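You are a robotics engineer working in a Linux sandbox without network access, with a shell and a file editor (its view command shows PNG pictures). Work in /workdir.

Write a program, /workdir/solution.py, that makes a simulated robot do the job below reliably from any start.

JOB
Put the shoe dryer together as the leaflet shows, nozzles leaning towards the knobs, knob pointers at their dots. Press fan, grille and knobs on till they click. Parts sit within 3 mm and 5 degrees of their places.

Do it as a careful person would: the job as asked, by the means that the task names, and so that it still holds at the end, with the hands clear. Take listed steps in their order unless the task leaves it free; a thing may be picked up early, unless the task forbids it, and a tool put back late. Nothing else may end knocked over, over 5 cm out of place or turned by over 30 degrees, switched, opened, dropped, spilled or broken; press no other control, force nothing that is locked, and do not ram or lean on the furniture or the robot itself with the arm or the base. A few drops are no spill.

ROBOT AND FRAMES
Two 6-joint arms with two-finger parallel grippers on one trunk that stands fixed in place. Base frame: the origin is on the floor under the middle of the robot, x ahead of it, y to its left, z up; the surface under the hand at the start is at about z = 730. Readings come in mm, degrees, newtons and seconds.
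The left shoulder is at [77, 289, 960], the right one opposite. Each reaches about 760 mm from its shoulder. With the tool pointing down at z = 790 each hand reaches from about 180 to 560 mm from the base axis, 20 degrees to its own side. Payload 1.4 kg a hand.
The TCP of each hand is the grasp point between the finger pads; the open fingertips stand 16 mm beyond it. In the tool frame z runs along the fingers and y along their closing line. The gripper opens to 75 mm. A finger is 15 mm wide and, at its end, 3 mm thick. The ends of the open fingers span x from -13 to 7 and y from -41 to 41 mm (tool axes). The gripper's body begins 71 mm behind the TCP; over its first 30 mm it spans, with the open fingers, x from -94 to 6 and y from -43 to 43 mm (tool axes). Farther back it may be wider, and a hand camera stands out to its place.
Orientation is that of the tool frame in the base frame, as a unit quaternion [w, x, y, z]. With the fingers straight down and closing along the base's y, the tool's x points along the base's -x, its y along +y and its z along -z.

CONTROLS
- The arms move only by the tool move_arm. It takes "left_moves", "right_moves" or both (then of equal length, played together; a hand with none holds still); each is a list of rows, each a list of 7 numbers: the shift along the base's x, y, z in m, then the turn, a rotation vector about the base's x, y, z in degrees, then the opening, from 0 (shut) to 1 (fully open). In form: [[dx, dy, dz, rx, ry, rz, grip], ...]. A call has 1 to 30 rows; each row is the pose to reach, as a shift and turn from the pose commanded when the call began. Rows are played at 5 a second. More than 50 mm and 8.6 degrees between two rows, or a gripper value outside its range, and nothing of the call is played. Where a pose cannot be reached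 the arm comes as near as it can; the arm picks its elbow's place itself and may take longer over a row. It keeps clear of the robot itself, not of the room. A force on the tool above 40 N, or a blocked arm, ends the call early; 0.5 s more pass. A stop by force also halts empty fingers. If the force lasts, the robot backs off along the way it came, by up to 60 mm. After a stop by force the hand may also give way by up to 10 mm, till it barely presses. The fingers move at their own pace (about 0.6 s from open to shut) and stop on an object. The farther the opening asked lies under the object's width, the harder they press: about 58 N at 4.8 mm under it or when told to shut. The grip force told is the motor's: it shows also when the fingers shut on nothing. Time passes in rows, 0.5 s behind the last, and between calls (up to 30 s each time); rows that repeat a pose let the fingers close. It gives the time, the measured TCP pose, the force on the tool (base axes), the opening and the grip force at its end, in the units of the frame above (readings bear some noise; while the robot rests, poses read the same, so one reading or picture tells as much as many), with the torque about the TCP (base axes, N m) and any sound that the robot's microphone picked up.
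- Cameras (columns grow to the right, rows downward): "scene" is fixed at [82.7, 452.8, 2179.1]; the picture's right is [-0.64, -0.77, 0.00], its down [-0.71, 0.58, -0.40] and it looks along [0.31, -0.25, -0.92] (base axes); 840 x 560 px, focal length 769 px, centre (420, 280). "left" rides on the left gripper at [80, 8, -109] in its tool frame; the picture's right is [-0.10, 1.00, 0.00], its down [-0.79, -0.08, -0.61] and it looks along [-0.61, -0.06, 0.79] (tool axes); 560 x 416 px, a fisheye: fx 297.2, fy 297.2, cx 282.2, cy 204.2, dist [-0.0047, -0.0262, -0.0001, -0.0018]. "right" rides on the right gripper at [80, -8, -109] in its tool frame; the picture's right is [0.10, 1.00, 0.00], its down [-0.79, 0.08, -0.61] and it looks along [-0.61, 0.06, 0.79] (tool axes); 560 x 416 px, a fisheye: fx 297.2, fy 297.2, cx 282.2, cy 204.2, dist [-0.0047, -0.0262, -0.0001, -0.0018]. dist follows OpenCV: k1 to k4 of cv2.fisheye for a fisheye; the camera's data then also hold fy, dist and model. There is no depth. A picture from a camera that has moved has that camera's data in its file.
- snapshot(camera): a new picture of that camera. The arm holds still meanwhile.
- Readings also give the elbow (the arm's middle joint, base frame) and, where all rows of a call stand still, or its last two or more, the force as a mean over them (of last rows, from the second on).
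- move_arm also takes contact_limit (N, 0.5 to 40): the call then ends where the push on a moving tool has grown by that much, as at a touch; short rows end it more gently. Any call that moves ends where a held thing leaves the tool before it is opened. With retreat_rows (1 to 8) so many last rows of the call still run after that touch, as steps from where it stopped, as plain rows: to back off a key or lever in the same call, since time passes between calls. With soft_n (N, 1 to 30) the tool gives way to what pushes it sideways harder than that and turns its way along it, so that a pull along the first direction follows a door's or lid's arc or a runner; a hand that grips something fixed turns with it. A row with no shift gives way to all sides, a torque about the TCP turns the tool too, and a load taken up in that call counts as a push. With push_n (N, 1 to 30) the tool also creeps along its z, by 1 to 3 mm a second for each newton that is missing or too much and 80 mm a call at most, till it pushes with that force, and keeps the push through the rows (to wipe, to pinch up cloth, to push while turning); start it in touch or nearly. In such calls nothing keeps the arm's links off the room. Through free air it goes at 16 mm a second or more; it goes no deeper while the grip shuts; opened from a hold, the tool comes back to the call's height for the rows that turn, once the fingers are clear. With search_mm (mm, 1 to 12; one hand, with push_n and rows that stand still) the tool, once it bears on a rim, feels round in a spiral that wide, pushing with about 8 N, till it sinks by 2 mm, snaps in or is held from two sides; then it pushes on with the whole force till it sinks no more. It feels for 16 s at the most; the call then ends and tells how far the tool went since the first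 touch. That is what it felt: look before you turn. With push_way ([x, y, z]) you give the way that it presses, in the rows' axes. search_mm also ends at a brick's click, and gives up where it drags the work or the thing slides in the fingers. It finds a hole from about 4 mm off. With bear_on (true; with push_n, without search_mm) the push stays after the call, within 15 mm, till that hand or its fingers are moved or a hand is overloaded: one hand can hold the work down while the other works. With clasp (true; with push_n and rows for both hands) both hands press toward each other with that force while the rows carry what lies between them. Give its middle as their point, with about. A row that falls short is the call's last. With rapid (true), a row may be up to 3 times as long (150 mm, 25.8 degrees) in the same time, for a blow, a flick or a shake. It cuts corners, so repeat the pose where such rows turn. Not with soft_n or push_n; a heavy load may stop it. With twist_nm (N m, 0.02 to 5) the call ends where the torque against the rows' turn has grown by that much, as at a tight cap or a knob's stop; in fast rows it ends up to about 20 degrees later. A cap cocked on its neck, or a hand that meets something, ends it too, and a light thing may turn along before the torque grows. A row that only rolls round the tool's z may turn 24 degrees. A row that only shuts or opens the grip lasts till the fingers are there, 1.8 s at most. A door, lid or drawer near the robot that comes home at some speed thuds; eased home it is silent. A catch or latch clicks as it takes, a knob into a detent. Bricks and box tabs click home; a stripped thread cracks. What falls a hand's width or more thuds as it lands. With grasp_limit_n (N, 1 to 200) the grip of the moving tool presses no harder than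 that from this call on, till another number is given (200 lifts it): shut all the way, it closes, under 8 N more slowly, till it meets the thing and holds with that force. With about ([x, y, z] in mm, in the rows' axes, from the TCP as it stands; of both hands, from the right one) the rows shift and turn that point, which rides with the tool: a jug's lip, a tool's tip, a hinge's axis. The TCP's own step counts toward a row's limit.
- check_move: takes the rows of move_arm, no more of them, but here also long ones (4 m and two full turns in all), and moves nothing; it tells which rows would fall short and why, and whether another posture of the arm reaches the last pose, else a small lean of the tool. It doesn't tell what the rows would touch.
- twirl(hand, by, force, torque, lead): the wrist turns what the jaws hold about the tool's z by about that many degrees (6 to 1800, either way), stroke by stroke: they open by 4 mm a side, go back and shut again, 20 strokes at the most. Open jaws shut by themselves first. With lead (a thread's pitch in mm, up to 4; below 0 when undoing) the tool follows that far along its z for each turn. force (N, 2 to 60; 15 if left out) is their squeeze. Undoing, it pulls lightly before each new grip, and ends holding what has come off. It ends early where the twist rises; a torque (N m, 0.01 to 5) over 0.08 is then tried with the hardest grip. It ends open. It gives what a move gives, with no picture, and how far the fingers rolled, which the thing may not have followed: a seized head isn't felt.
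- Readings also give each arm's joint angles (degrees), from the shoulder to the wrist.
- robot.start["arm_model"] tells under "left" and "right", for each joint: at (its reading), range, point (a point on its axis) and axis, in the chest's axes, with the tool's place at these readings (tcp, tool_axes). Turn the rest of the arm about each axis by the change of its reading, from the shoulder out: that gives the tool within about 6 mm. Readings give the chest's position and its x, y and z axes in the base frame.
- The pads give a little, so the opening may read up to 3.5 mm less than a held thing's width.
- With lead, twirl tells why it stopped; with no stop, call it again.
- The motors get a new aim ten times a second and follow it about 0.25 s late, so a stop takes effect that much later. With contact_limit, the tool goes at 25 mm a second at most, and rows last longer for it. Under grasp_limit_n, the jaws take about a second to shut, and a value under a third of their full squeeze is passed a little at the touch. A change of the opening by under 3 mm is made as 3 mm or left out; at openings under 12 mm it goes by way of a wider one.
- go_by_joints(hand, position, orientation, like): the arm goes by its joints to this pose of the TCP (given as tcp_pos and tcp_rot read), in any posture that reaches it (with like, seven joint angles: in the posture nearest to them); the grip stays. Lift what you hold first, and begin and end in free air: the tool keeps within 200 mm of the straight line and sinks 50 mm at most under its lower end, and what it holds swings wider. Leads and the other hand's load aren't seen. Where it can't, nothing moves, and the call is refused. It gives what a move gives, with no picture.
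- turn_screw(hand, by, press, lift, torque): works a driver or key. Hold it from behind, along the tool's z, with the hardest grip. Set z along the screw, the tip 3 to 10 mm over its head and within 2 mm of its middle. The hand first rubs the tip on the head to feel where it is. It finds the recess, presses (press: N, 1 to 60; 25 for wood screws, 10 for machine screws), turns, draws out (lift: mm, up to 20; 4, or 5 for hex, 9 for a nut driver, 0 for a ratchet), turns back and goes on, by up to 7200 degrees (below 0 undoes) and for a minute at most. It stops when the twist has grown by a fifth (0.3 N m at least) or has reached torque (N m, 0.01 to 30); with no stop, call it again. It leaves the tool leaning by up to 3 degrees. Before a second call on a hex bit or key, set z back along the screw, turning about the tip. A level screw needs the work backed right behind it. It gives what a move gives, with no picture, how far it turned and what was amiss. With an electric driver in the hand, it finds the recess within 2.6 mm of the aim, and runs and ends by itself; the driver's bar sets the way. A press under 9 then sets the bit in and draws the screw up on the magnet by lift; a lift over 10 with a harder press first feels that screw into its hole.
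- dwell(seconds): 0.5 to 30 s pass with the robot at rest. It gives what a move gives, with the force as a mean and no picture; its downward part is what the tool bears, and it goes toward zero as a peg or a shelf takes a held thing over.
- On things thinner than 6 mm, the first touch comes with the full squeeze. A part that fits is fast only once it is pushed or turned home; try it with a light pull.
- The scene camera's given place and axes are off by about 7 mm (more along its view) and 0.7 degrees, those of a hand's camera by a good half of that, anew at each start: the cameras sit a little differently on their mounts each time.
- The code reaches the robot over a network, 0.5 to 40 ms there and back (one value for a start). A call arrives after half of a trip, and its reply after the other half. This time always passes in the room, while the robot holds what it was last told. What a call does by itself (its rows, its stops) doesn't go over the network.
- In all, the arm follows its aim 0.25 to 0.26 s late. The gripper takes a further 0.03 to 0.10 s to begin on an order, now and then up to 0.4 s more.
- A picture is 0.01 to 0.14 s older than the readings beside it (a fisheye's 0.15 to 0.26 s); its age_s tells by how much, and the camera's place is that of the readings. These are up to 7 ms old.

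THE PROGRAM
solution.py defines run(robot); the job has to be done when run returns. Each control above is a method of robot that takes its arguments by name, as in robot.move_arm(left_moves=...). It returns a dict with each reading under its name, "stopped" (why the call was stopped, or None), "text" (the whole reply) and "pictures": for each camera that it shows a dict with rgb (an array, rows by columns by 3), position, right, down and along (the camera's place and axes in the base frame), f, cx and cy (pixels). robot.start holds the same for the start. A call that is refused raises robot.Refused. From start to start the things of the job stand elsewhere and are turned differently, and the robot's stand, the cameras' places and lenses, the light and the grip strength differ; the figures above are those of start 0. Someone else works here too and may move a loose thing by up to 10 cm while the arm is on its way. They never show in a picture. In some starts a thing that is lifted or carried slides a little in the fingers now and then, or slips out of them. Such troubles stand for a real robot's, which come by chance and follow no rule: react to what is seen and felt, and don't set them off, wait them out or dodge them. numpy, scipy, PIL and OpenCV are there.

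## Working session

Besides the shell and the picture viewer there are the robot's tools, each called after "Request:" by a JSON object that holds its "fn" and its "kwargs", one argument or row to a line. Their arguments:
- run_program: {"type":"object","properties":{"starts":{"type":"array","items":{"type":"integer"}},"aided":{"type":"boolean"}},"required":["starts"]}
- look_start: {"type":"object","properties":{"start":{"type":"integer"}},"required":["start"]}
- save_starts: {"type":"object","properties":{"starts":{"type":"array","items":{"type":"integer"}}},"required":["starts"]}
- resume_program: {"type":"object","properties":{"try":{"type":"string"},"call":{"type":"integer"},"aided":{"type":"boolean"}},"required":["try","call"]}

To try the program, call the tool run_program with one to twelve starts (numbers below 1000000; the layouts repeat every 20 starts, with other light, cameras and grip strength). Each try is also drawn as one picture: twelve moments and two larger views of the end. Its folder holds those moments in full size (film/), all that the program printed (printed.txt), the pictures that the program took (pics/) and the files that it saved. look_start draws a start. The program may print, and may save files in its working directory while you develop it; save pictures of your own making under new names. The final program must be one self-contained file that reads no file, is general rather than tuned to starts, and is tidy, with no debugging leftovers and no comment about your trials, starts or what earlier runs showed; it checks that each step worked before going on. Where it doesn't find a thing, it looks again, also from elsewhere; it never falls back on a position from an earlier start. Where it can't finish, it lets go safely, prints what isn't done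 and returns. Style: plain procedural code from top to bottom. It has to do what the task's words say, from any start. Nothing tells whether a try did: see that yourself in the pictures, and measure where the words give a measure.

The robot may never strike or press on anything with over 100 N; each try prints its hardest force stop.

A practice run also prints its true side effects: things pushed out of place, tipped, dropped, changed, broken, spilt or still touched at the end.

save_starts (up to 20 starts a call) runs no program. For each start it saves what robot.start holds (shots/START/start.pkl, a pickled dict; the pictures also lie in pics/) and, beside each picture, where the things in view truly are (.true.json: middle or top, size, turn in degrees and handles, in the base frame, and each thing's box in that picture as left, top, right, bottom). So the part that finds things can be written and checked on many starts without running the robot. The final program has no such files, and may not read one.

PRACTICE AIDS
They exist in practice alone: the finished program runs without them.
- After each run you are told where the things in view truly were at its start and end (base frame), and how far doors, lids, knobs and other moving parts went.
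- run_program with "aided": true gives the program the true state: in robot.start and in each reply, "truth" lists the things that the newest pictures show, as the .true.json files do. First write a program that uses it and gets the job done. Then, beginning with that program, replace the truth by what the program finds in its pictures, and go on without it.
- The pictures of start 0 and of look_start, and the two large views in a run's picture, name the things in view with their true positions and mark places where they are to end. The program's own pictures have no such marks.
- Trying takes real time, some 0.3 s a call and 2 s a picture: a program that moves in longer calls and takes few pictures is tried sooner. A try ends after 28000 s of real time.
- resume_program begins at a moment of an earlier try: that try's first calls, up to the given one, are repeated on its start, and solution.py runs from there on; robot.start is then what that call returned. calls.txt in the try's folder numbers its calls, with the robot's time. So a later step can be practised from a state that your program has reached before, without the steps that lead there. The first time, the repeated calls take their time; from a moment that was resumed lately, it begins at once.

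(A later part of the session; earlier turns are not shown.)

```bash
cd /workdir; grep -h "^seat nozzle" runs/02[789]*/notes.txt | grep -o "ERR\[[^]]*\]" | tr -d 'ER[]' | python3 -c "
import sys,numpy as np
A=np.array([[float(x) for x in l.split()] for l in sys.stdin]);A=A[np.abs(A).max(1)<8];print(len(A),np.median(A,0),A.std(0))"; ls runs/029_start57/film runs/029_start60/film; sed -n '135,215p' src/m09_finding.py;  sed -n '/^def check_seat/,$p' src/m09_finding.py
```

```text
47 [-0.8  0.   0.2] [0.48827817 0.58156374 0.69756091]
runs/029_start57/film:
00_0s.png
01_56s.png
02_163s.png
03_271s.png
04_436s.png
05_834s.png
06_1029s.png
07_1407s.png
08_1731s.png
09_2130s.png
10_2927s.png
11_3227s.png

runs/029_start60/film:
00_0s.png
01_52s.png
02_128s.png
03_281s.png
04_551s.png
05_852s.png
06_1174s.png
07_1448s.png
08_1978s.png
09_2435s.png
10_3151s.png
11_3396s.png
        for view in views:
            label_hues(view, view['arm']['tint'], world['leaflet'])
        world['leaflet'] = world['leaflet'] or find_leaflet(views, world['random'])
    world['unseen'] = []
    add_parts(world, views, WHOLE_TABLE)
    look_for_missing(world)
    return True


def base_shift(world, arm):
    """The step by which a picture shows the base to be moved on its board; None if it doesn't tell."""
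    view, screens, on_base = take_view(world, arm), robot_shelf(arm) + loose_solids(world), KIT_EDGES[:, Z] == 0
    fit_camera(view, (4, 2.5, 1.5), screens, KIT_EDGES[~on_base], MODEL_ERROR)
    fits = []
    for x, y, turn in np.vstack([np.zeros(3), world['random'].normal(0, [10, 10, 2], (100, 3))]):
        trial = dict(view, pose=shift(x, y) @ rot(Z, turn) @ view['pose'])
        _, matched, share = fit_camera(trial, (7, 5, 3, 2, 1.5), screens, KIT_EDGES[on_base], spread((15, 15, 0.3), (0.05, 0.05, 3)))
        fits.append((matched * (share > 0.35), view['pose'] @ inv(trial['pose'])))
        if matched > 25 and share > 0.7:
            break
    matched, change = max(fits, key=lambda fit: fit[0])
    note('base', None, arm['name'], None, gap(np.eye(4), change), matched, len(fits))  # DBG
    return gap(np.eye(4), change) if matched > 20 else None


def check_base(world):
    """See whether the base was shifted and, if so, move all that goes with it."""
    points, steps = KIT_EDGES[KIT_EDGES[:, Z] == 0, :3][::5] + UP, []
    for arm, joints in in_short_order(choose_views(world, world['arms'], points, (230, 300), 4)):
        use_arm(world, arm)
        steps.append(base_shift(world, arm) if travel(world, arm, joints) else None)
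    steps = [step for step in steps if step is not None]
    steps = [step for step in steps if norm(step - np.median(steps, 0)) < 1.5]
    x, y, *_, turn = np.mean(steps, 0) if len(steps) > 1 else np.zeros(6)
    change = shift(x, y) @ rot(Z, turn)
    if norm(carry(change, points) - points, axis=1).max() < 1.3:
        return
    note('BASE MOVED', None, len(steps), None, x, y, turn)  # DBG
    on_base = KIT_EDGES[:, Z] == 0
    KIT_EDGES[on_base] = np.hstack([carry(change, KIT_EDGES[on_base, :3]), KIT_EDGES[on_base, 3:] @ change[:3, :3].T])
    for body in [BASE] + HOLES + WELL_WALLS:
        body[0][:] = change @ body[0]
    for goal in [goal for _, places in world['steps'] for goal in places]:
        goal['pose'] = goal['rest'] = change @ goal['pose']
    for part in world['parts']:
        if is_over_base(part):
            part['pose'] = change @ part['pose']


def check_part(world, arm, part):
    """Look at a part from where the hand is about to take it, and refine its pose. False if it is elsewhere."""
    view, before = look(world, arm), part['pose']
    prior = inv(inv(part['information'] + spread(10, 15)) + inv(spread(1, 1.5)))
    finding = match([view], part['kind'], before, screens_of(world, part), (4, 3, 2, 1.5), prior)
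    note('check', view, part['kind'], finding['pose'], gap(before, finding['pose']), finding['fit'], finding['quality'])  # DBG
    just_found = part.pop('doubted', False)
    if finding['quality'] < 0.3:
        if not just_found:
            part['doubted'] = True
            find_again(world, part)
        return just_found
    part.update(pose=finding['pose'], information=finding['information'] + prior)
    if part['kind'].endswith('knob'):
        read_marks([view], part)
    return norm(gap(before, part['pose'])[3:]) < 10


def match_load(world, arm, view, in_hand, may_slip):
    """The finding of the held part, about as it is thought to sit in the hand or, with may_slip, farther from that."""
    kind, tool = arm['held']['kind'], view['pose'] @ inv(arm['mount'])
    expected, pivot = tool @ in_hand, shift(*SHAPES[kind]['middle'])
    lever = np.eye(6)
    lever[:3, 3:] = np.radians(np.cross(np.eye(3), (in_hand @ pivot - PAD)[:3, 3])).T
    lever = np.kron(np.eye(2), tool[:3, :3]) @ lever
    scatter = lever @ np.diag(arm['play'] ** 2 + may_slip * SLIPPING ** 2) @ lever.T
    sight = unit((expected @ pivot - view['pose'])[:3, 3])
    scatter[:3, :3] += ACROSS_SIGHT ** 2 * (np.eye(3) - np.outer(sight, sight))
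    count, reaches = (14, (9, 7, 5, 4, 3, 2, 1.5)) if may_slip else (4, (6, 4, 3, 2, 1.5))
    steps = np.vstack([np.zeros(6), world['random'].multivariate_normal(np.zeros(6), scatter, count)])
    tried = [match([view], kind, nudge(expected @ pivot, step) @ inv(pivot), screens_of(world, arm['held']), reaches,
                   inv(scatter), expected) for step in steps]
def check_seat(world, part, goal, views):
    """Whether the views, or more from other sides, show the part at home in its place."""
    kind, screens = part['kind'], screens_of(world, part)
    for count, enough, lead in ((0, 0.5, 0.05), (2, 0.42, 0), (2, 0.35, -0.03)):
        views = views + (views_of_part(world, part, count, views) if count else [])
        home = match(views, kind, goal['pose'], screens, prior=spread((1, 1, 2.5), 1.5))
        rivals = [match(views, kind, shift(*world['random'].normal(0, 4, 2), z) @ goal['pose'], screens, (8, 6, 4, 3, 2, 1.5),
                        spread(6, 4), shift(z=z) @ goal['pose']) for z in np.arange(4, goal['depth'] + 3, 3.0)]
        rivals = [rival for rival in rivals if is_off(rival, goal['pose'], 4, 8)]
        best = best_of([dict(home, quality=home['quality'] - lead)] + rivals)
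        note('seat', views[-1], kind, home['pose'], gap(goal['pose'], home['pose']), home['fit'], home['quality'], 'rivals', [f['quality'] * 10 for f in rivals])  # DBG
        if home['quality'] > enough and not is_off(best, goal['pose']):
            part['pose'] = goal['pose']
            return True
    part['pose'] = best['pose']
    if not look_closer(world, part, views):
        look_for_missing(world, middle_of(part))
        return False
    if not all(is_off(part, goal['pose'] @ flip) for flip in look_alikes(kind)):
        part['pose'] = goal['pose']
    return part['pose'] is goal['pose']
```

```bash
cd /workdir; cat src/m03_kit.py; sed -n '1,120p' src/m05_shapes.py
```

```text
# ---------------------------------------------------------------- the base and its board

TABLE, BOARD = -69.0, -58.0
TABLE_FRONT = -230
BASE_HALF = (85, 140)
WELL_X, WELL_RADIUS = 21, 38.7
SOCKETS = [(x, y) for x in (49, -49) for y in (98, -98)]
SLOTS = [(17, 58), (17, -58)]
SHAFTS = {'heat knob': (-57, 32), 'timer knob': (-57, -32)}
HOLDERS = [(x, y) for x in (-6, 79) for y in (195, 270, 345)] + [(x, y) for x in (-6, 89) for y in (-215, -340)]
HOLDER_TOP, HOLDER_OUTER, HOLDER_INNER = -38, (21.3, 25.3), (11.65, 15.66)
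CRADLES = [(-106, 280.5), (-106, 345.7)]
CRADLE_TOP, CRADLE_OUTER, CRADLE_INNER = -46, (26.2, 14.5), (18.8, 6.6)
BOARD_MIDDLE, BOARD_HALF = (-35, 0), (160, 390)


def rectangle_edge(middle, half, z, count, brighter_outside):
    """Rows of (point, tangent) along a rectangle; the picture gets brighter to the tangent's right."""
    rows = []
    for way in np.array([[1, 0], [0, 1], [-1, 0], [0, -1]]):
        along = np.array([-way[1], way[0]])
        for t in (np.arange(count) + 0.5) / count * 2 - 1:
            x, y = middle + way * half + along * t * (np.array(half) - 3.5)
            rows.append([x, y, z, *(along if brighter_outside else -along), 0])
    return rows


def circle_edge(middle, radius, count, brighter_outside):
    sense = 1 if brighter_outside else -1
    return [[middle[0] + radius * np.cos(t), middle[1] + radius * np.sin(t), 0, -sense * np.sin(t), sense * np.cos(t), 0]
            for t in np.arange(count) * 2 * np.pi / count]


def kit_edges():
    rows = circle_edge((WELL_X, 0), WELL_RADIUS, 32, True) + rectangle_edge(BOARD_MIDDLE, BOARD_HALF, BOARD - 1, 24, False)
    for socket in SOCKETS:
        rows += rectangle_edge(socket, (11.15, 15.15), 0, 4, True)
    for slot in SLOTS:
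        rows += rectangle_edge(slot, (18.2, 6.2), 0, 4, True)
    for x, y in SHAFTS.values():
        rows += circle_edge((x, y), 14.35, 16, False) + circle_edge((x, y), 16.5, 16, True)
        rows += circle_edge((x + 21, y), 2.3, 4, True)
    for places, top, outer, inner in ((HOLDERS, HOLDER_TOP, HOLDER_OUTER, HOLDER_INNER),
                                      (CRADLES, CRADLE_TOP, CRADLE_OUTER, CRADLE_INNER)):
        for place in places:
            rows += rectangle_edge(place, outer, top, 3, False) + rectangle_edge(place, inner, top, 3, True)
    return np.array(rows)


KIT_EDGES = kit_edges()
BASE = solid(0, 0, *BASE_HALF, BOARD, 0, 20)
GROUND = [solid(0, 0, 2000, 2000, TABLE - 300, TABLE), solid(*BOARD_MIDDLE, *BOARD_HALF, TABLE, BOARD)]
WALLS = [solid(0, 940, 2000, 300, TABLE, 1500), solid(900, 0, 300, 2000, TABLE, 1500)]
CLOTH = moved(shift(135, -535) @ rot(Z, -58), [solid(0, 0, 120, 55, TABLE, TABLE + 35, 45)])
FIXTURES = ([BASE] + [solid(*at, *HOLDER_OUTER, BOARD, HOLDER_TOP) for at in HOLDERS]
            + [solid(*at, *CRADLE_OUTER, BOARD, CRADLE_TOP) for at in CRADLES])
HOLES = ([solid(*at, 11, 15, -30, 9) for at in SOCKETS] + [solid(*at, 18, 6, -30, 9) for at in SLOTS]
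         + [solid(WELL_X, 0, WELL_RADIUS, WELL_RADIUS, -45, 9, WELL_RADIUS)])
WELL_WALLS = [body for turn in range(0, 360, 45)
              for body in moved(shift(WELL_X) @ rot(Z, turn), [solid(WELL_RADIUS + 20, 0, 20, 30, BOARD, 0)])]


def around(solids, point):
    """The solids as they matter for a part at this point: in the well, its walls stand for the base."""
    if norm((point - HOLES[-1][0][:3, 3])[:2]) > 20:
        return solids
    return [body for body in solids if body is not BASE] + WELL_WALLS


def find_base(view):
    """Camera pose from matching the pattern of the base's top in the picture, and the match's quality."""
    cell, size = 2.0, 170
    x, y = (np.indices((2 * size + 1, 2 * size + 1)) - size) * cell
    pixels = project(view, np.stack([x, y, 0 * x], -1))
    seen = sample(view['open'], pixels) > 0.99
    top = sample(view['rgb'].min(2), pixels)
    top = np.where(seen, top, np.percentile(top[seen], 75)).astype(np.float32)
    x, y = (np.indices((105, 161)) - np.array([52, 80])[:, None, None]) * cell
    best = -1, view['pose']
    for yaw in range(-12, 13, 3):
        for scale in (0.88, 0.94, 1, 1.06, 1.12):
            points = carry(rot(Z, -yaw), np.stack([x, y, 0 * x - 1], -1)) / scale
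            pattern = (distance_to(BASE, points) < 0) & np.all([distance_to(hole, points) > 0 for hole in HOLES], 0)
            _, score, _, (column, row) = cv2.minMaxLoc(
                cv2.matchTemplate(top, pattern.astype(np.float32), cv2.TM_CCOEFF_NORMED))
            if score > best[0]:
                pose = rot(Z, -yaw) @ shift(-(row + 52 - size) * cell, -(column + 80 - size) * cell) @ view['pose']
                pose[:3, 3] /= scale
                best = score, pose
    return best[1], best[0]


def fit_camera(view, reaches, screens, edges=KIT_EDGES, prior=spread(15, 4)):
    """Move the view's pose until the kit's edges fall on the picture's; gives information and edges matched."""
    start = view['pose']
    edges = edges[~hidden(start[:3, 3], edges[:, :3], screens, 2)]
    edges = edges[(edges[:, Z] == 0) | ~hidden(start[:3, 3], edges[:, :3], [BASE], 2)]
    for reach in reaches:
        pixels, normals, slopes = edge_geometry(view, edges[:, :3], edges[:, 3:])
        offsets = np.arange(-reach - 1.25, reach + 1.3, 0.5)
        colours = sample(view['rgb'], pixels[:, None] + offsets[:, None] * normals[:, None])
        profile = np.where(edges[:, Z, None] == 0, colours.min(2), colours[..., 0])
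        offsets = (offsets[3:] + offsets[:-3]) / 2
        found, strength = best_peak(profile[:, 3:] - profile[:, :-3], offsets, np.exp(-0.5 * (offsets / reach) ** 2))
        in_view = sample(view['open'], pixels) > 0.99
        use = in_view & (strength > 7)
        rows = -motion_rows(edges[use, :3], slopes[use], view['pose'][:3, 3])
        step, information = robust_step(rows, found[use], reach / 4, prior, gap(view['pose'], start))
        view['pose'] = nudge(view['pose'], step)
    matched = int(np.sum(np.abs(found[use] - rows @ step) < 0.5))
    return information, matched, matched / max(in_view.sum(), 1)


# ---------------------------------------------------------------- the parts' shapes

GROUND_HUE, WHITE, UNSURE, GREY, TEAL, GREEN, YELLOW, ORANGE, RED, BLUE = range(10)
SPIGOT = 18
SPIGOT_SECTIONS = [(9.3, 13.2, 2, 0), (10.8, 14.7, 3, 3.2), (10.8, 14.7, 3, SPIGOT)]
# Sections of the nozzle: x and z of the middle, lean, half sizes, corner radius.
NOZZLE_SECTIONS = [(0, 18, 0, 13.8, 17.8, 6), (0.3, 32, 8, 13.6, 17.4, 5.5), (-1.6, 45.4, 19, 13, 18.1, 6.8),
                   (-7.6, 58.3, 31, 11, 19.8, 8), (-18.2, 70.3, 42, 8.8, 20.6, 8.5),
                   (-31.6, 79.7, 49, 4.8, 18.4, 4.5), (-41.3, 85.6, 55, 1.1, 8.6, 1)]


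def ring(half_x, half_y, corner, z, count=16):
    angles = (np.arange(count) + 0.5) * 2 * np.pi / count
    out = np.stack([np.cos(angles), np.sin(angles)], 1)
    flat = np.sign(out) * [half_x - corner, half_y - corner] + out * corner / np.cos(np.pi / count)
    return np.column_stack([flat, np.full(count, z)])


def along_edges(starts, ends, *normals):
    """Rows of (point, tangent, normals...) every few mm along the edges."""
    rows = []
    for start, end, *sides in zip(starts, ends, *normals):
        count = int(norm(end - start) / 3.5) + 1
        rows += [np.concatenate([start + (end - start) * (k + 0.5) / count, unit(end - start), *sides])
                 for k in range(count)]
    return np.array(rows)


def convex_edges(rings):
    """Rows of (point, tangent, the two faces' normals) on the outward edges of a skin over the rings."""
    rings = np.array(rings)
    rings = np.concatenate([0 * rings[:1] + rings[0].mean(0), rings, 0 * rings[:1] + rings[-1].mean(0)])
    ahead = np.roll(rings, -1, 1)
    faces = unit(np.cross(ahead[1:] - rings[:-1], rings[1:] - ahead[:-1]))
    edges = [(rings[1:-2], rings[2:-1], np.roll(faces, 1, 1)[1:-1], faces[1:-1]),
             (ahead[1:-1], rings[1:-1], faces[:-1], faces[1:])]
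    rows = np.vstack([along_edges(*(column.reshape(-1, 3) for column in edge)) for edge in edges])
    return rows[np.sum(np.cross(rows[:, 6:9], rows[:, 9:]) * rows[:, 3:6], 1) > 0.01]


def box_creases(half_x, half_y, corner, bottom, top):
    """Rows of (point, tangent, lighter face's normal, darker face's normal) on a prism's edges, both ways."""
    middle, half = np.array([0, 0, (bottom + top) / 2]), np.array([half_x, half_y, (top - bottom) / 2])
    normals = np.vstack([np.eye(3), -np.eye(3)])
    light, dark = np.transpose([(a, b) for a in normals for b in normals if a @ b == 0], (1, 0, 2))
    way = np.cross(dark, light)
    centres = middle + (light + dark) * (half - 0.3 * corner * np.abs(way[:, Z:]))
    return along_edges(centres - way * (half - corner), centres + way * (half - corner), light, dark)


def skin(rings):
    """Points about 2 mm apart on the faces between the rings."""
    points = []
    for low, high in zip(rings, rings[1:]):
        for line in np.linspace(low, high, int(norm(high - low, axis=1).max() / 2) + 2):
            loop = np.vstack([line, line[:1]])
            run = np.concatenate([[0], np.cumsum(norm(np.diff(loop, axis=0), axis=1))])
            points += zip(*(np.interp(np.arange(0, run[-1], 2), run, column) for column in loop.T))
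    return np.array(points)


def new_shape(hue, rings, solids, marks=np.zeros((0, 12))):
    """Edges, solids and sample points of a part. marks: edges within the outline, as from box_creases."""
    edges = convex_edges(rings)
    outward = unit(edges[:, 6:9] + edges[:, 9:])
    picks = [0]
    while len(picks) < 56:
        picks.append(int(norm(edges[:, None, :3] - edges[picks, :3], axis=2).min(1).argmax()))
    points = edges[picks, :3]
    return {'hue': hue, 'edges': edges, 'solids': solids, 'middle': points.mean(0), 'marks': marks, 'skin': skin(rings),
            'inside': points - 2.5 * outward[picks], 'outside': points + 9 * outward[picks],
            'spheres': np.column_stack([points - 2 * outward[picks], np.full(len(picks), 2.0)])}


def duct_shape(length):
    sections = SPIGOT_SECTIONS + [(13.9, 17.9, 4.4, SPIGOT), (13.9, 17.9, 4.4, length)]
    solids = [solid(0, 0, 10.8, 14.7, 0, SPIGOT, 3), solid(0, 0, 13.9, 17.9, SPIGOT, length, 4.4)]
    mouth, up = ring(11.15, 15.15, 3, length), np.tile([0, 0, 1], (16, 1))
    body, spigot = box_creases(13.9, 17.9, 4.4, SPIGOT, length), box_creases(10.3, 14.2, 3, 0, SPIGOT)
    creases = np.vstack([body, spigot[spigot[:, Z] == 0]])
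    marks = np.vstack([along_edges(mouth, np.roll(mouth, -1, 0), up, up), creases[creases[:, 8] == 0]])
    return new_shape(GREY, [ring(*section) for section in sections], solids, marks)


def nozzle_shape():
    rings = [ring(*section) for section in SPIGOT_SECTIONS]
    rings += [carry(shift(x, 0, z) @ rot(Y, -lean), ring(*size, 0)) for x, z, lean, *size in NOZZLE_SECTIONS]
    solids = [solid(0, 0, 10.8, 14.7, 0, SPIGOT, 3)]
    for low, high in zip(np.array(NOZZLE_SECTIONS), np.array(NOZZLE_SECTIONS)[1:]):
        (dx, dz), (x, z, _, half_x, half_y, corner) = (high - low)[:2], (low + high) / 2
        piece = solid(0, 0, half_x, half_y, -np.hypot(dx, dz) / 2, np.hypot(dx, dz) / 2, corner)
        solids += moved(shift(x, 0, z) @ rot(Y, np.degrees(np.arctan2(dx, dz))), [piece])
    return new_shape(TEAL, rings, solids)


def round_shape(hue, outline):
    """A turned part from its outline of (radius, z), two entries for each step."""
    steps = zip(outline[::2], outline[1::2])
    solids = [solid(0, 0, (r0 + r1) / 2, (r0 + r1) / 2, z0, z1, (r0 + r1) / 2) for (r0, z0), (r1, z1) in steps]
    return new_shape(hue, [ring(r, r, r, z, 32) for r, z in outline], solids)


KNOB_OUTLINE = [(13.3, 0), (11.15, 17.6)]
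SHAPES = {
    'fan wheel': round_shape(ORANGE, [(30.3, 0), (30.3, 14), (7.75, 14), (7.75, 25)]),
    'dust filter': round_shape(YELLOW, [(38.1, 0), (38.1, 3.2), (7.6, 3.2), (7.6, 13.7)]),
    'grille': round_shape(GREY, [(38.2, 0), (38.2, 5.8), (42.9, 5.8), (42.9, 12.5), (10, 12.5), (10, 27)]),
    'cartridge': new_shape(GREEN, [ring(18, 6, 2.4, z) for z in (0, 44)], [solid(0, 0, 18, 6, 0, 44, 2.4)]),
    'heat knob': round_shape(RED, KNOB_OUTLINE),
    'timer knob': round_shape(BLUE, KNOB_OUTLINE),
    'long duct': duct_shape(103),
    'short duct': duct_shape(78),
    'nozzle': nozzle_shape(),
}
for name, shape in SHAPES.items():
    shape['shades'] = {'long duct': (0.42, 9), 'short duct': (0, 0.42), 'grille': (0, 0.5)}.get(name, (0, 9))
    shape['period'] = 360 if name.endswith(('knob', 'nozzle')) else 180 if name.endswith(('duct', 'cartridge')) else 1
COUNTS = {'cartridge': 2, 'long duct': 4, 'short duct': 2, 'nozzle': 4}
```

```bash
cd /workdir; cat src/m04_arm.py; python3 - <<'E'
import cv2
a=cv2.imread('runs/029_start60/film/08_1978s.png');b=cv2.imread('runs/029_start57/film/07_1407s.png');c=cv2.imread('runs/029_start57/film/09_2130s.png');d=cv2.imread('runs/029_start60/film/09_2435s.png')
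print(a.shape)
import numpy as np
f=lambda i:cv2.resize(i[130:380,230:560],None,fx=2.7,fy=2.7,interpolation=cv2.INTER_CUBIC)
cv2.imwrite('tmp/v.png',np.vstack([np.hstack([f(a),f(b)]),np.hstack([f(c),f(d)])]))
E
```

```text
# ---------------------------------------------------------------- the arms

SIDES = {'left': 1, 'right': -1}
JOINT_LOW = np.array([-148, -88, 34, -88, -88, -118.0])
JOINT_HIGH = np.array([148, 118, 175, 88, 88, 118.0])
COLUMN = (60, 300, 960)
SHOULDER, UPPER_ARM, FOREARM, ELBOW_BEND, WRIST = 20, 264, 252.24, 13.76, 74
TCP = np.array([44, 0, 166.3])
FULL_OPENING = 75
DOWN = rot(Y, 180)
CALIBRATION_SPREAD = np.array([200, 200, 10, 0.5, 0.5, 3] + [3.0] * 6 + [4.0] * 3 + [0.35] * 3)
FINGER_ERROR = np.array([0.45, 0.25, 1.0])
MODEL_ERROR = inv(spread(0.6, 0.13))
STIFFNESS = np.radians([80, 80, 80, 10, 10, 10])
SLACK = np.array([0.2, 0.45, 0.5, 0.4, 0.2, 0.3])


def links(side, joints):
    """Poses of the elbow, the wrist's two joints and the TCP in the robot's frame."""
    a = np.moveaxis(np.asarray(joints, float), -1, 0)
    elbow = (shift(COLUMN[X], side * COLUMN[Y], COLUMN[Z]) @ rot(Z, a[0]) @ shift(x=SHOULDER)
             @ rot(Y, a[1]) @ shift(z=UPPER_ARM))
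    wrist = elbow @ rot(Y, a[2] - ELBOW_BEND) @ shift(z=FOREARM)
    hand = wrist @ rot(Y, a[3] + ELBOW_BEND) @ shift(z=WRIST)
    return elbow, wrist, hand, hand @ rot(X, a[4]) @ rot(Z, a[5]) @ shift(*TCP)


def tool_pose(arm, joints):
    """Where the tool truly is in the kit frame when the joints read so."""
    return arm['root'] @ links(arm['side'], joints + arm['offsets'])[-1]


def solve_joints(side, poses):
    """Joint angles for tool poses in the robot's frame; NaN where the arm is too short."""
    hand = poses[..., :3, 3] - poses[..., :3, :3] @ TCP - np.multiply(COLUMN, [1, side, 1])
    yaw = np.degrees(np.arctan2(hand[..., Y], hand[..., X]))
    local = rot(Z, -yaw) @ poses
    pitch = np.arctan2(local[..., X, Z], local[..., Z, Z]) % (2 * np.pi)
    swing = -np.degrees(np.arcsin(np.clip(local[..., Y, Z], -1, 1)))
    roll = np.degrees(np.arctan2(local[..., Y, X], local[..., Y, Y]))
    out = np.hypot(hand[..., X], hand[..., Y]) - SHOULDER - WRIST * np.sin(pitch)
    up = hand[..., Z] - WRIST * np.cos(pitch)
    cosine = (out ** 2 + up ** 2 - UPPER_ARM ** 2 - FOREARM ** 2) / (2 * UPPER_ARM * FOREARM)
    bend = np.arccos(np.where(np.abs(cosine) < 1, cosine, np.nan))
    lift = np.degrees(np.arctan2(out, up) - np.arctan2(FOREARM * np.sin(bend), UPPER_ARM + FOREARM * np.cos(bend)))
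    elbow = np.degrees(bend) + ELBOW_BEND
    return np.stack([yaw, lift, elbow, np.degrees(pitch) - lift - elbow, swing, roll], -1)


def joints_for(arm, poses):
    """The joint readings that put the tool at these kit-frame poses."""
    return solve_joints(arm['side'], inv(arm['root']) @ poses) - arm['offsets']


def joint_room(arm, poses):
    """Degrees left to the nearest limit, for the joints as read and as they truly stand; -99 out of reach."""
    both = np.stack([joints_for(arm, poses), solve_joints(arm['side'], inv(arm['stand']) @ poses)])
    return np.nan_to_num(np.minimum(both - JOINT_LOW, JOINT_HIGH - both).min((0, -1)), nan=-99)


def note_readings(world, reply):
    """Keep the readings; the joint angles are worked out from the tool's pose, which is read more finely."""
    for arm in world['arms']:
        hand, side = arm['name'], arm['side']
        q = reply[hand + '_joint angles']
        w, x, y, z = reply[hand + '_tcp_rot']
        coarse = np.array([-side * q[0], q[1], q[3], q[4], -side * (q[5] - 90), -side * q[6]])
        fine = solve_joints(side, frame(Rotation.from_quat([x, y, z, w]).as_matrix(), reply[hand + '_tcp_pos']))
        arm['joints'] = fine if np.abs(fine - coarse).max() < 2 else coarse
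        arm['width'] = reply[hand + '_gripper_width']
        arm['force'] = np.array(reply.get(hand + '_mean force', reply[hand + '_ft_force']))
    world['time'] = reply['time']
    return reply


def tool_now(arm):
    """The tool's pose, put right by what the arm's last picture showed."""
    return arm['drift'] @ tool_pose(arm, arm['joints'])


def joints_near(arm, poses):
    """As joints_for, for poses close to where the arm's last picture was taken."""
    return joints_for(arm, inv(arm['drift']) @ poses)


def camera_pose(picture):
    axes = np.transpose([picture['right'], picture['down'], picture['along']])
    return frame(Rotation.from_matrix(axes).as_matrix(), picture['position'])


def set_calibration(arm, values):
    arm['calibration'] = values
    arm['root'] = inv(nudge(arm['kit guess'], values[:6]))
    arm['offsets'] = values[6:12]
    arm['mount'] = nudge(arm['given mount'], values[12:])
    usual = np.array([-15 * arm['side'], 40, 80, 55, 0, 0])
    read = arm['root'] @ links(arm['side'], usual)[-1]
    arm['stand'] = shift(*gap(read, tool_pose(arm, usual))[:3]) @ arm['root']


def new_world(robot):
    world = {'robot': robot, 'arms': [{'name': hand, 'side': side} for hand, side in SIDES.items()], 'parts': [],
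             'unseen': [], 'leaflet': [], 'heard': [], 'random': np.random.default_rng(0), 'steps': leaflet_steps()}
    note_readings(world, robot.start)
    for arm in world['arms']:
        arm['given mount'] = inv(links(arm['side'], arm['joints'])[-1]) @ camera_pose(robot.start['pictures'][arm['name']])
        arm['aim'] = arm['joints']
        arm['kit guess'] = shift(470, 0, 730 - TABLE)
        arm['opening'], arm['sightings'], arm['held'], arm['drift'] = FULL_OPENING, [], None, np.eye(4)
        arm['tcp seen'] = []
        set_calibration(arm, np.zeros(18))
    return world


def calibrate(arm):
    """Fit the arm's place, joint offsets and camera mount to the camera poses found from the kit's edges."""
    joints, seen, weights = (np.array(column) for column in zip(*arm['sightings'][-60:]))

    def misfit(values):
        set_calibration(arm, values)
        errors = np.einsum('nij,nj->ni', weights, gap(tool_pose(arm, joints) @ arm['mount'], seen))
        errors /= (1 + np.sum(errors ** 2, 1, keepdims=True) / 25) ** 0.25
        fingers = [carry(arm['mount'], point) / FINGER_ERROR for point in arm['tcp seen']]
        return np.concatenate([errors.ravel(), *fingers, values / CALIBRATION_SPREAD])

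    set_calibration(arm, least_squares(misfit, arm['calibration'], x_scale=CALIBRATION_SPREAD, max_nfev=20).x)


def find_fingers(arm, views):
    """Learn where the camera sees the TCP, from the mean of pictures taken with the gripper open."""
    view, edges = dict(views[0], pose=arm['mount']), finger_edges(arm['width'])
    image = np.log(np.mean([view['rgb'] for view in views], (0, 3)) + 10).astype(np.float32)
    for reach in (8, 5, 3, 2):
        pixels, normals, slopes = edge_geometry(view, edges[:, :3], edges[:, 3:])
        offsets = np.arange(-reach - 1.25, reach + 1.3, 0.5)
        profile = sample(image, pixels[:, None] + offsets[:, None] * normals[:, None])
        offsets = (offsets[3:] + offsets[:-3]) / 2
        found, strength = best_peak(profile[:, :-3] - profile[:, 3:], offsets, np.exp(-0.5 * (offsets / reach) ** 2))
        rows, found = np.hstack([-slopes, 0 * slopes])[strength > 0.12], found[strength > 0.12]
        step, _ = robust_step(rows, found, reach / 4, spread(3, 1), gap(view['pose'], arm['mount']))
        view['pose'] = nudge(view['pose'], step)
    note('fingers', None, arm['name'], None, gap(arm['mount'], view['pose'])[:3], int(np.sum(np.abs(found - rows @ step) < 1)))  # DBG
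    if np.sum(np.abs(found - rows @ step) < 1) > len(edges) / 2:
        arm['tcp seen'] = [inv(view['pose'])[:3, 3]]
        calibrate(arm)


def play(world, arm, joint_path, go_on=False):
    """Send the arm through these joint readings, one row each. True if nothing stopped it.

    The rows count from where the arm stands, which cancels its sag; with go_on, from where it was last sent.
    """
    if not np.isfinite(joint_path).all():
        return False
    poses = links(arm['side'], np.vstack([arm['aim'] if go_on else arm['joints'], joint_path]))[-1]
    rows = [[*(step[:3] / 1000), *step[3:], arm['opening'] / FULL_OPENING] for step in gap(poses[0], poses[1:])]
    try:
        reply = note_readings(world, world['robot'].move_arm(**{arm['name'] + '_moves': np.round(rows, 6).tolist()}))
    except world['robot'].Refused as refusal:
        print('A move was refused:', refusal)
        return False
    note('STOP', None, arm['name'], None, reply['stopped'], tool_now(arm)[:3, 3], arm['force'], [l for l in reply['text'].split('\n') if 'reach' in l][:1]) if reply['stopped'] or 'out of reach' in reply['text'] else 0  # DBG
    arm['aim'] = arm['joints'] if reply['stopped'] else joint_path[-1]
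    world['heard'] += re.findall('heard: (.*)', reply['text'])
    return not reply['stopped'] and 'out of reach' not in reply['text']


def follow(world, arm, waypoints, pace=1.0):
    """Go through joint waypoints, easing in and out. True if nothing stopped the arm."""
    corners = np.vstack([arm['joints'], waypoints])
    fine = np.vstack([corners[:1]] + [np.linspace(a, b, 41)[1:] for a, b in zip(corners, corners[1:])])
    poses = links(arm['side'], fine)[-1]
    steps = gap(poses[:-1], poses[1:])
    effort = np.max([norm(steps[:, :3], axis=1) / 42, norm(steps[:, 3:], axis=1) / 7.5,
                     np.abs(np.diff(fine, axis=0)).max(1) / 9], 0)
    covered = np.concatenate([[0], np.cumsum(effort + 1e-9)]) / pace
    count = int(covered[-1] + 2)
    speeds = np.minimum(np.minimum(np.arange(count) + 1.0, np.arange(count, 0, -1.0) - 0.3), 2)
    marks = np.cumsum(speeds) / speeds.sum() * covered[-1]
    path = np.transpose([np.interp(marks, covered, fine[:, k]) for k in range(6)])
    path = np.vstack([path, path[-1], path[-1]])
    return all(play(world, arm, path[first:first + 30], first > 0) for first in range(0, len(path), 30))


def is_touching(arm):
    """Whether the force read is more than the joints' friction, which shows mostly sideways."""
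    return norm(arm['force'] * [1, 1, 1.6]) > 10


def settle(world, arm, pose, way=UP, within=0.5):
    """Bring the tool to rest at the pose from the side of way, so that each joint's friction acts alike each time.

    False if it meets something.
    """
    goal = joints_near(arm, pose)
    back = joints_near(arm, shift(*(6 * way)) @ pose) - goal
    back = np.copysign(np.maximum(np.abs(back), 2.5 * SLACK), back)
    for _ in range(4):
        if not is_touching(arm) and not play(world, arm, goal + np.outer([1, 1, 0.5, 0.15, 0], back)):
            return False
        if is_touching(arm):
            note('TOUCH', None, arm['name'], None, gap(tool_now(arm), pose), arm['force'])  # DBG
            play(world, arm, [arm['joints']] * 2, True)
            return False
        error = gap(tool_now(arm), pose)
        if norm(np.cross(error[:3], way)) < within and abs(error[:3] @ way) < 2 * within and norm(error[3:]) < within:
            break
    arm['aim'] = arm['joints'] - SLACK * np.sign(back)
    return True


def straight(world, arm, pose, step=10.0):
    """Move the tool along a straight line, so many mm a row. True if nothing stopped it."""
    start = tool_now(arm)
    way = gap(start, pose)
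    count = min(int(max(norm(way[:3]) / step, norm(way[3:]) / 3)) + 1, 29)
    shares = np.append(np.arange(1, count + 1) / count, 1)
    return play(world, arm, joints_near(arm, np.array([nudge(start, way * share) for share in shares])))


def leaning(arm, joints, force, point):
    """How far past these joint readings the arm is to be sent to put a force (N) on a kit-frame point."""
    tool = tool_pose(arm, joints)
    speeds = carry(tool_pose(arm, joints + 0.01 * np.eye(6)) @ inv(tool), [point])[:, 0] - point
    return speeds @ force / 1000 / np.radians(0.01) / STIFFNESS


def set_opening(world, arm, opening):
    arm['opening'] = float(np.clip(opening, 0, FULL_OPENING))
    return play(world, arm, [arm['aim']] * 2, True)


def take_view(world, arm):
    """A picture from the arm's camera, posed by the arm's calibration."""
    picture = world['robot'].snapshot(camera=arm['name'])['pictures'][arm['name']]
    joints = solve_joints(arm['side'], camera_pose(picture) @ inv(arm['given mount']))
    joints = joints if np.abs(joints - arm['joints']).max() < 2 else arm['joints']
    tool = tool_pose(arm, joints)
    view = {'rgb': cv2.GaussianBlur(picture['rgb'].astype(np.float32), (0, 0), 0.6), 'pose': tool @ arm['mount'],
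            'focal': np.array([picture['f'], picture['fy']]), 'centre': np.array([picture['cx'], picture['cy']]),
            'dist': picture['dist'], 'joints': joints}
    view['open'] = open_area(view, tool, arm['width'])
    return view


def anchor(arm, view, reaches, screens):
    """Fit the view to the kit's edges and, if they match, learn from it. True if they did."""
    expected = view['pose']
    information, matched, share = fit_camera(view, reaches, screens)
    if matched < 40 or share < 0.4:
        view['pose'] = expected
        return False
    weights = np.linalg.cholesky(inv(inv(information + spread(15, 4)) + MODEL_ERROR)).T
    arm['sightings'].append((view['joints'], view['pose'], weights))
    calibrate(arm)
    expected = tool_pose(arm, view['joints']) @ arm['mount']
    step = np.linalg.solve(information + inv(MODEL_ERROR), information @ gap(expected, view['pose']))
    view['pose'] = nudge(expected, step)
    return True


(400, 640, 3)
```

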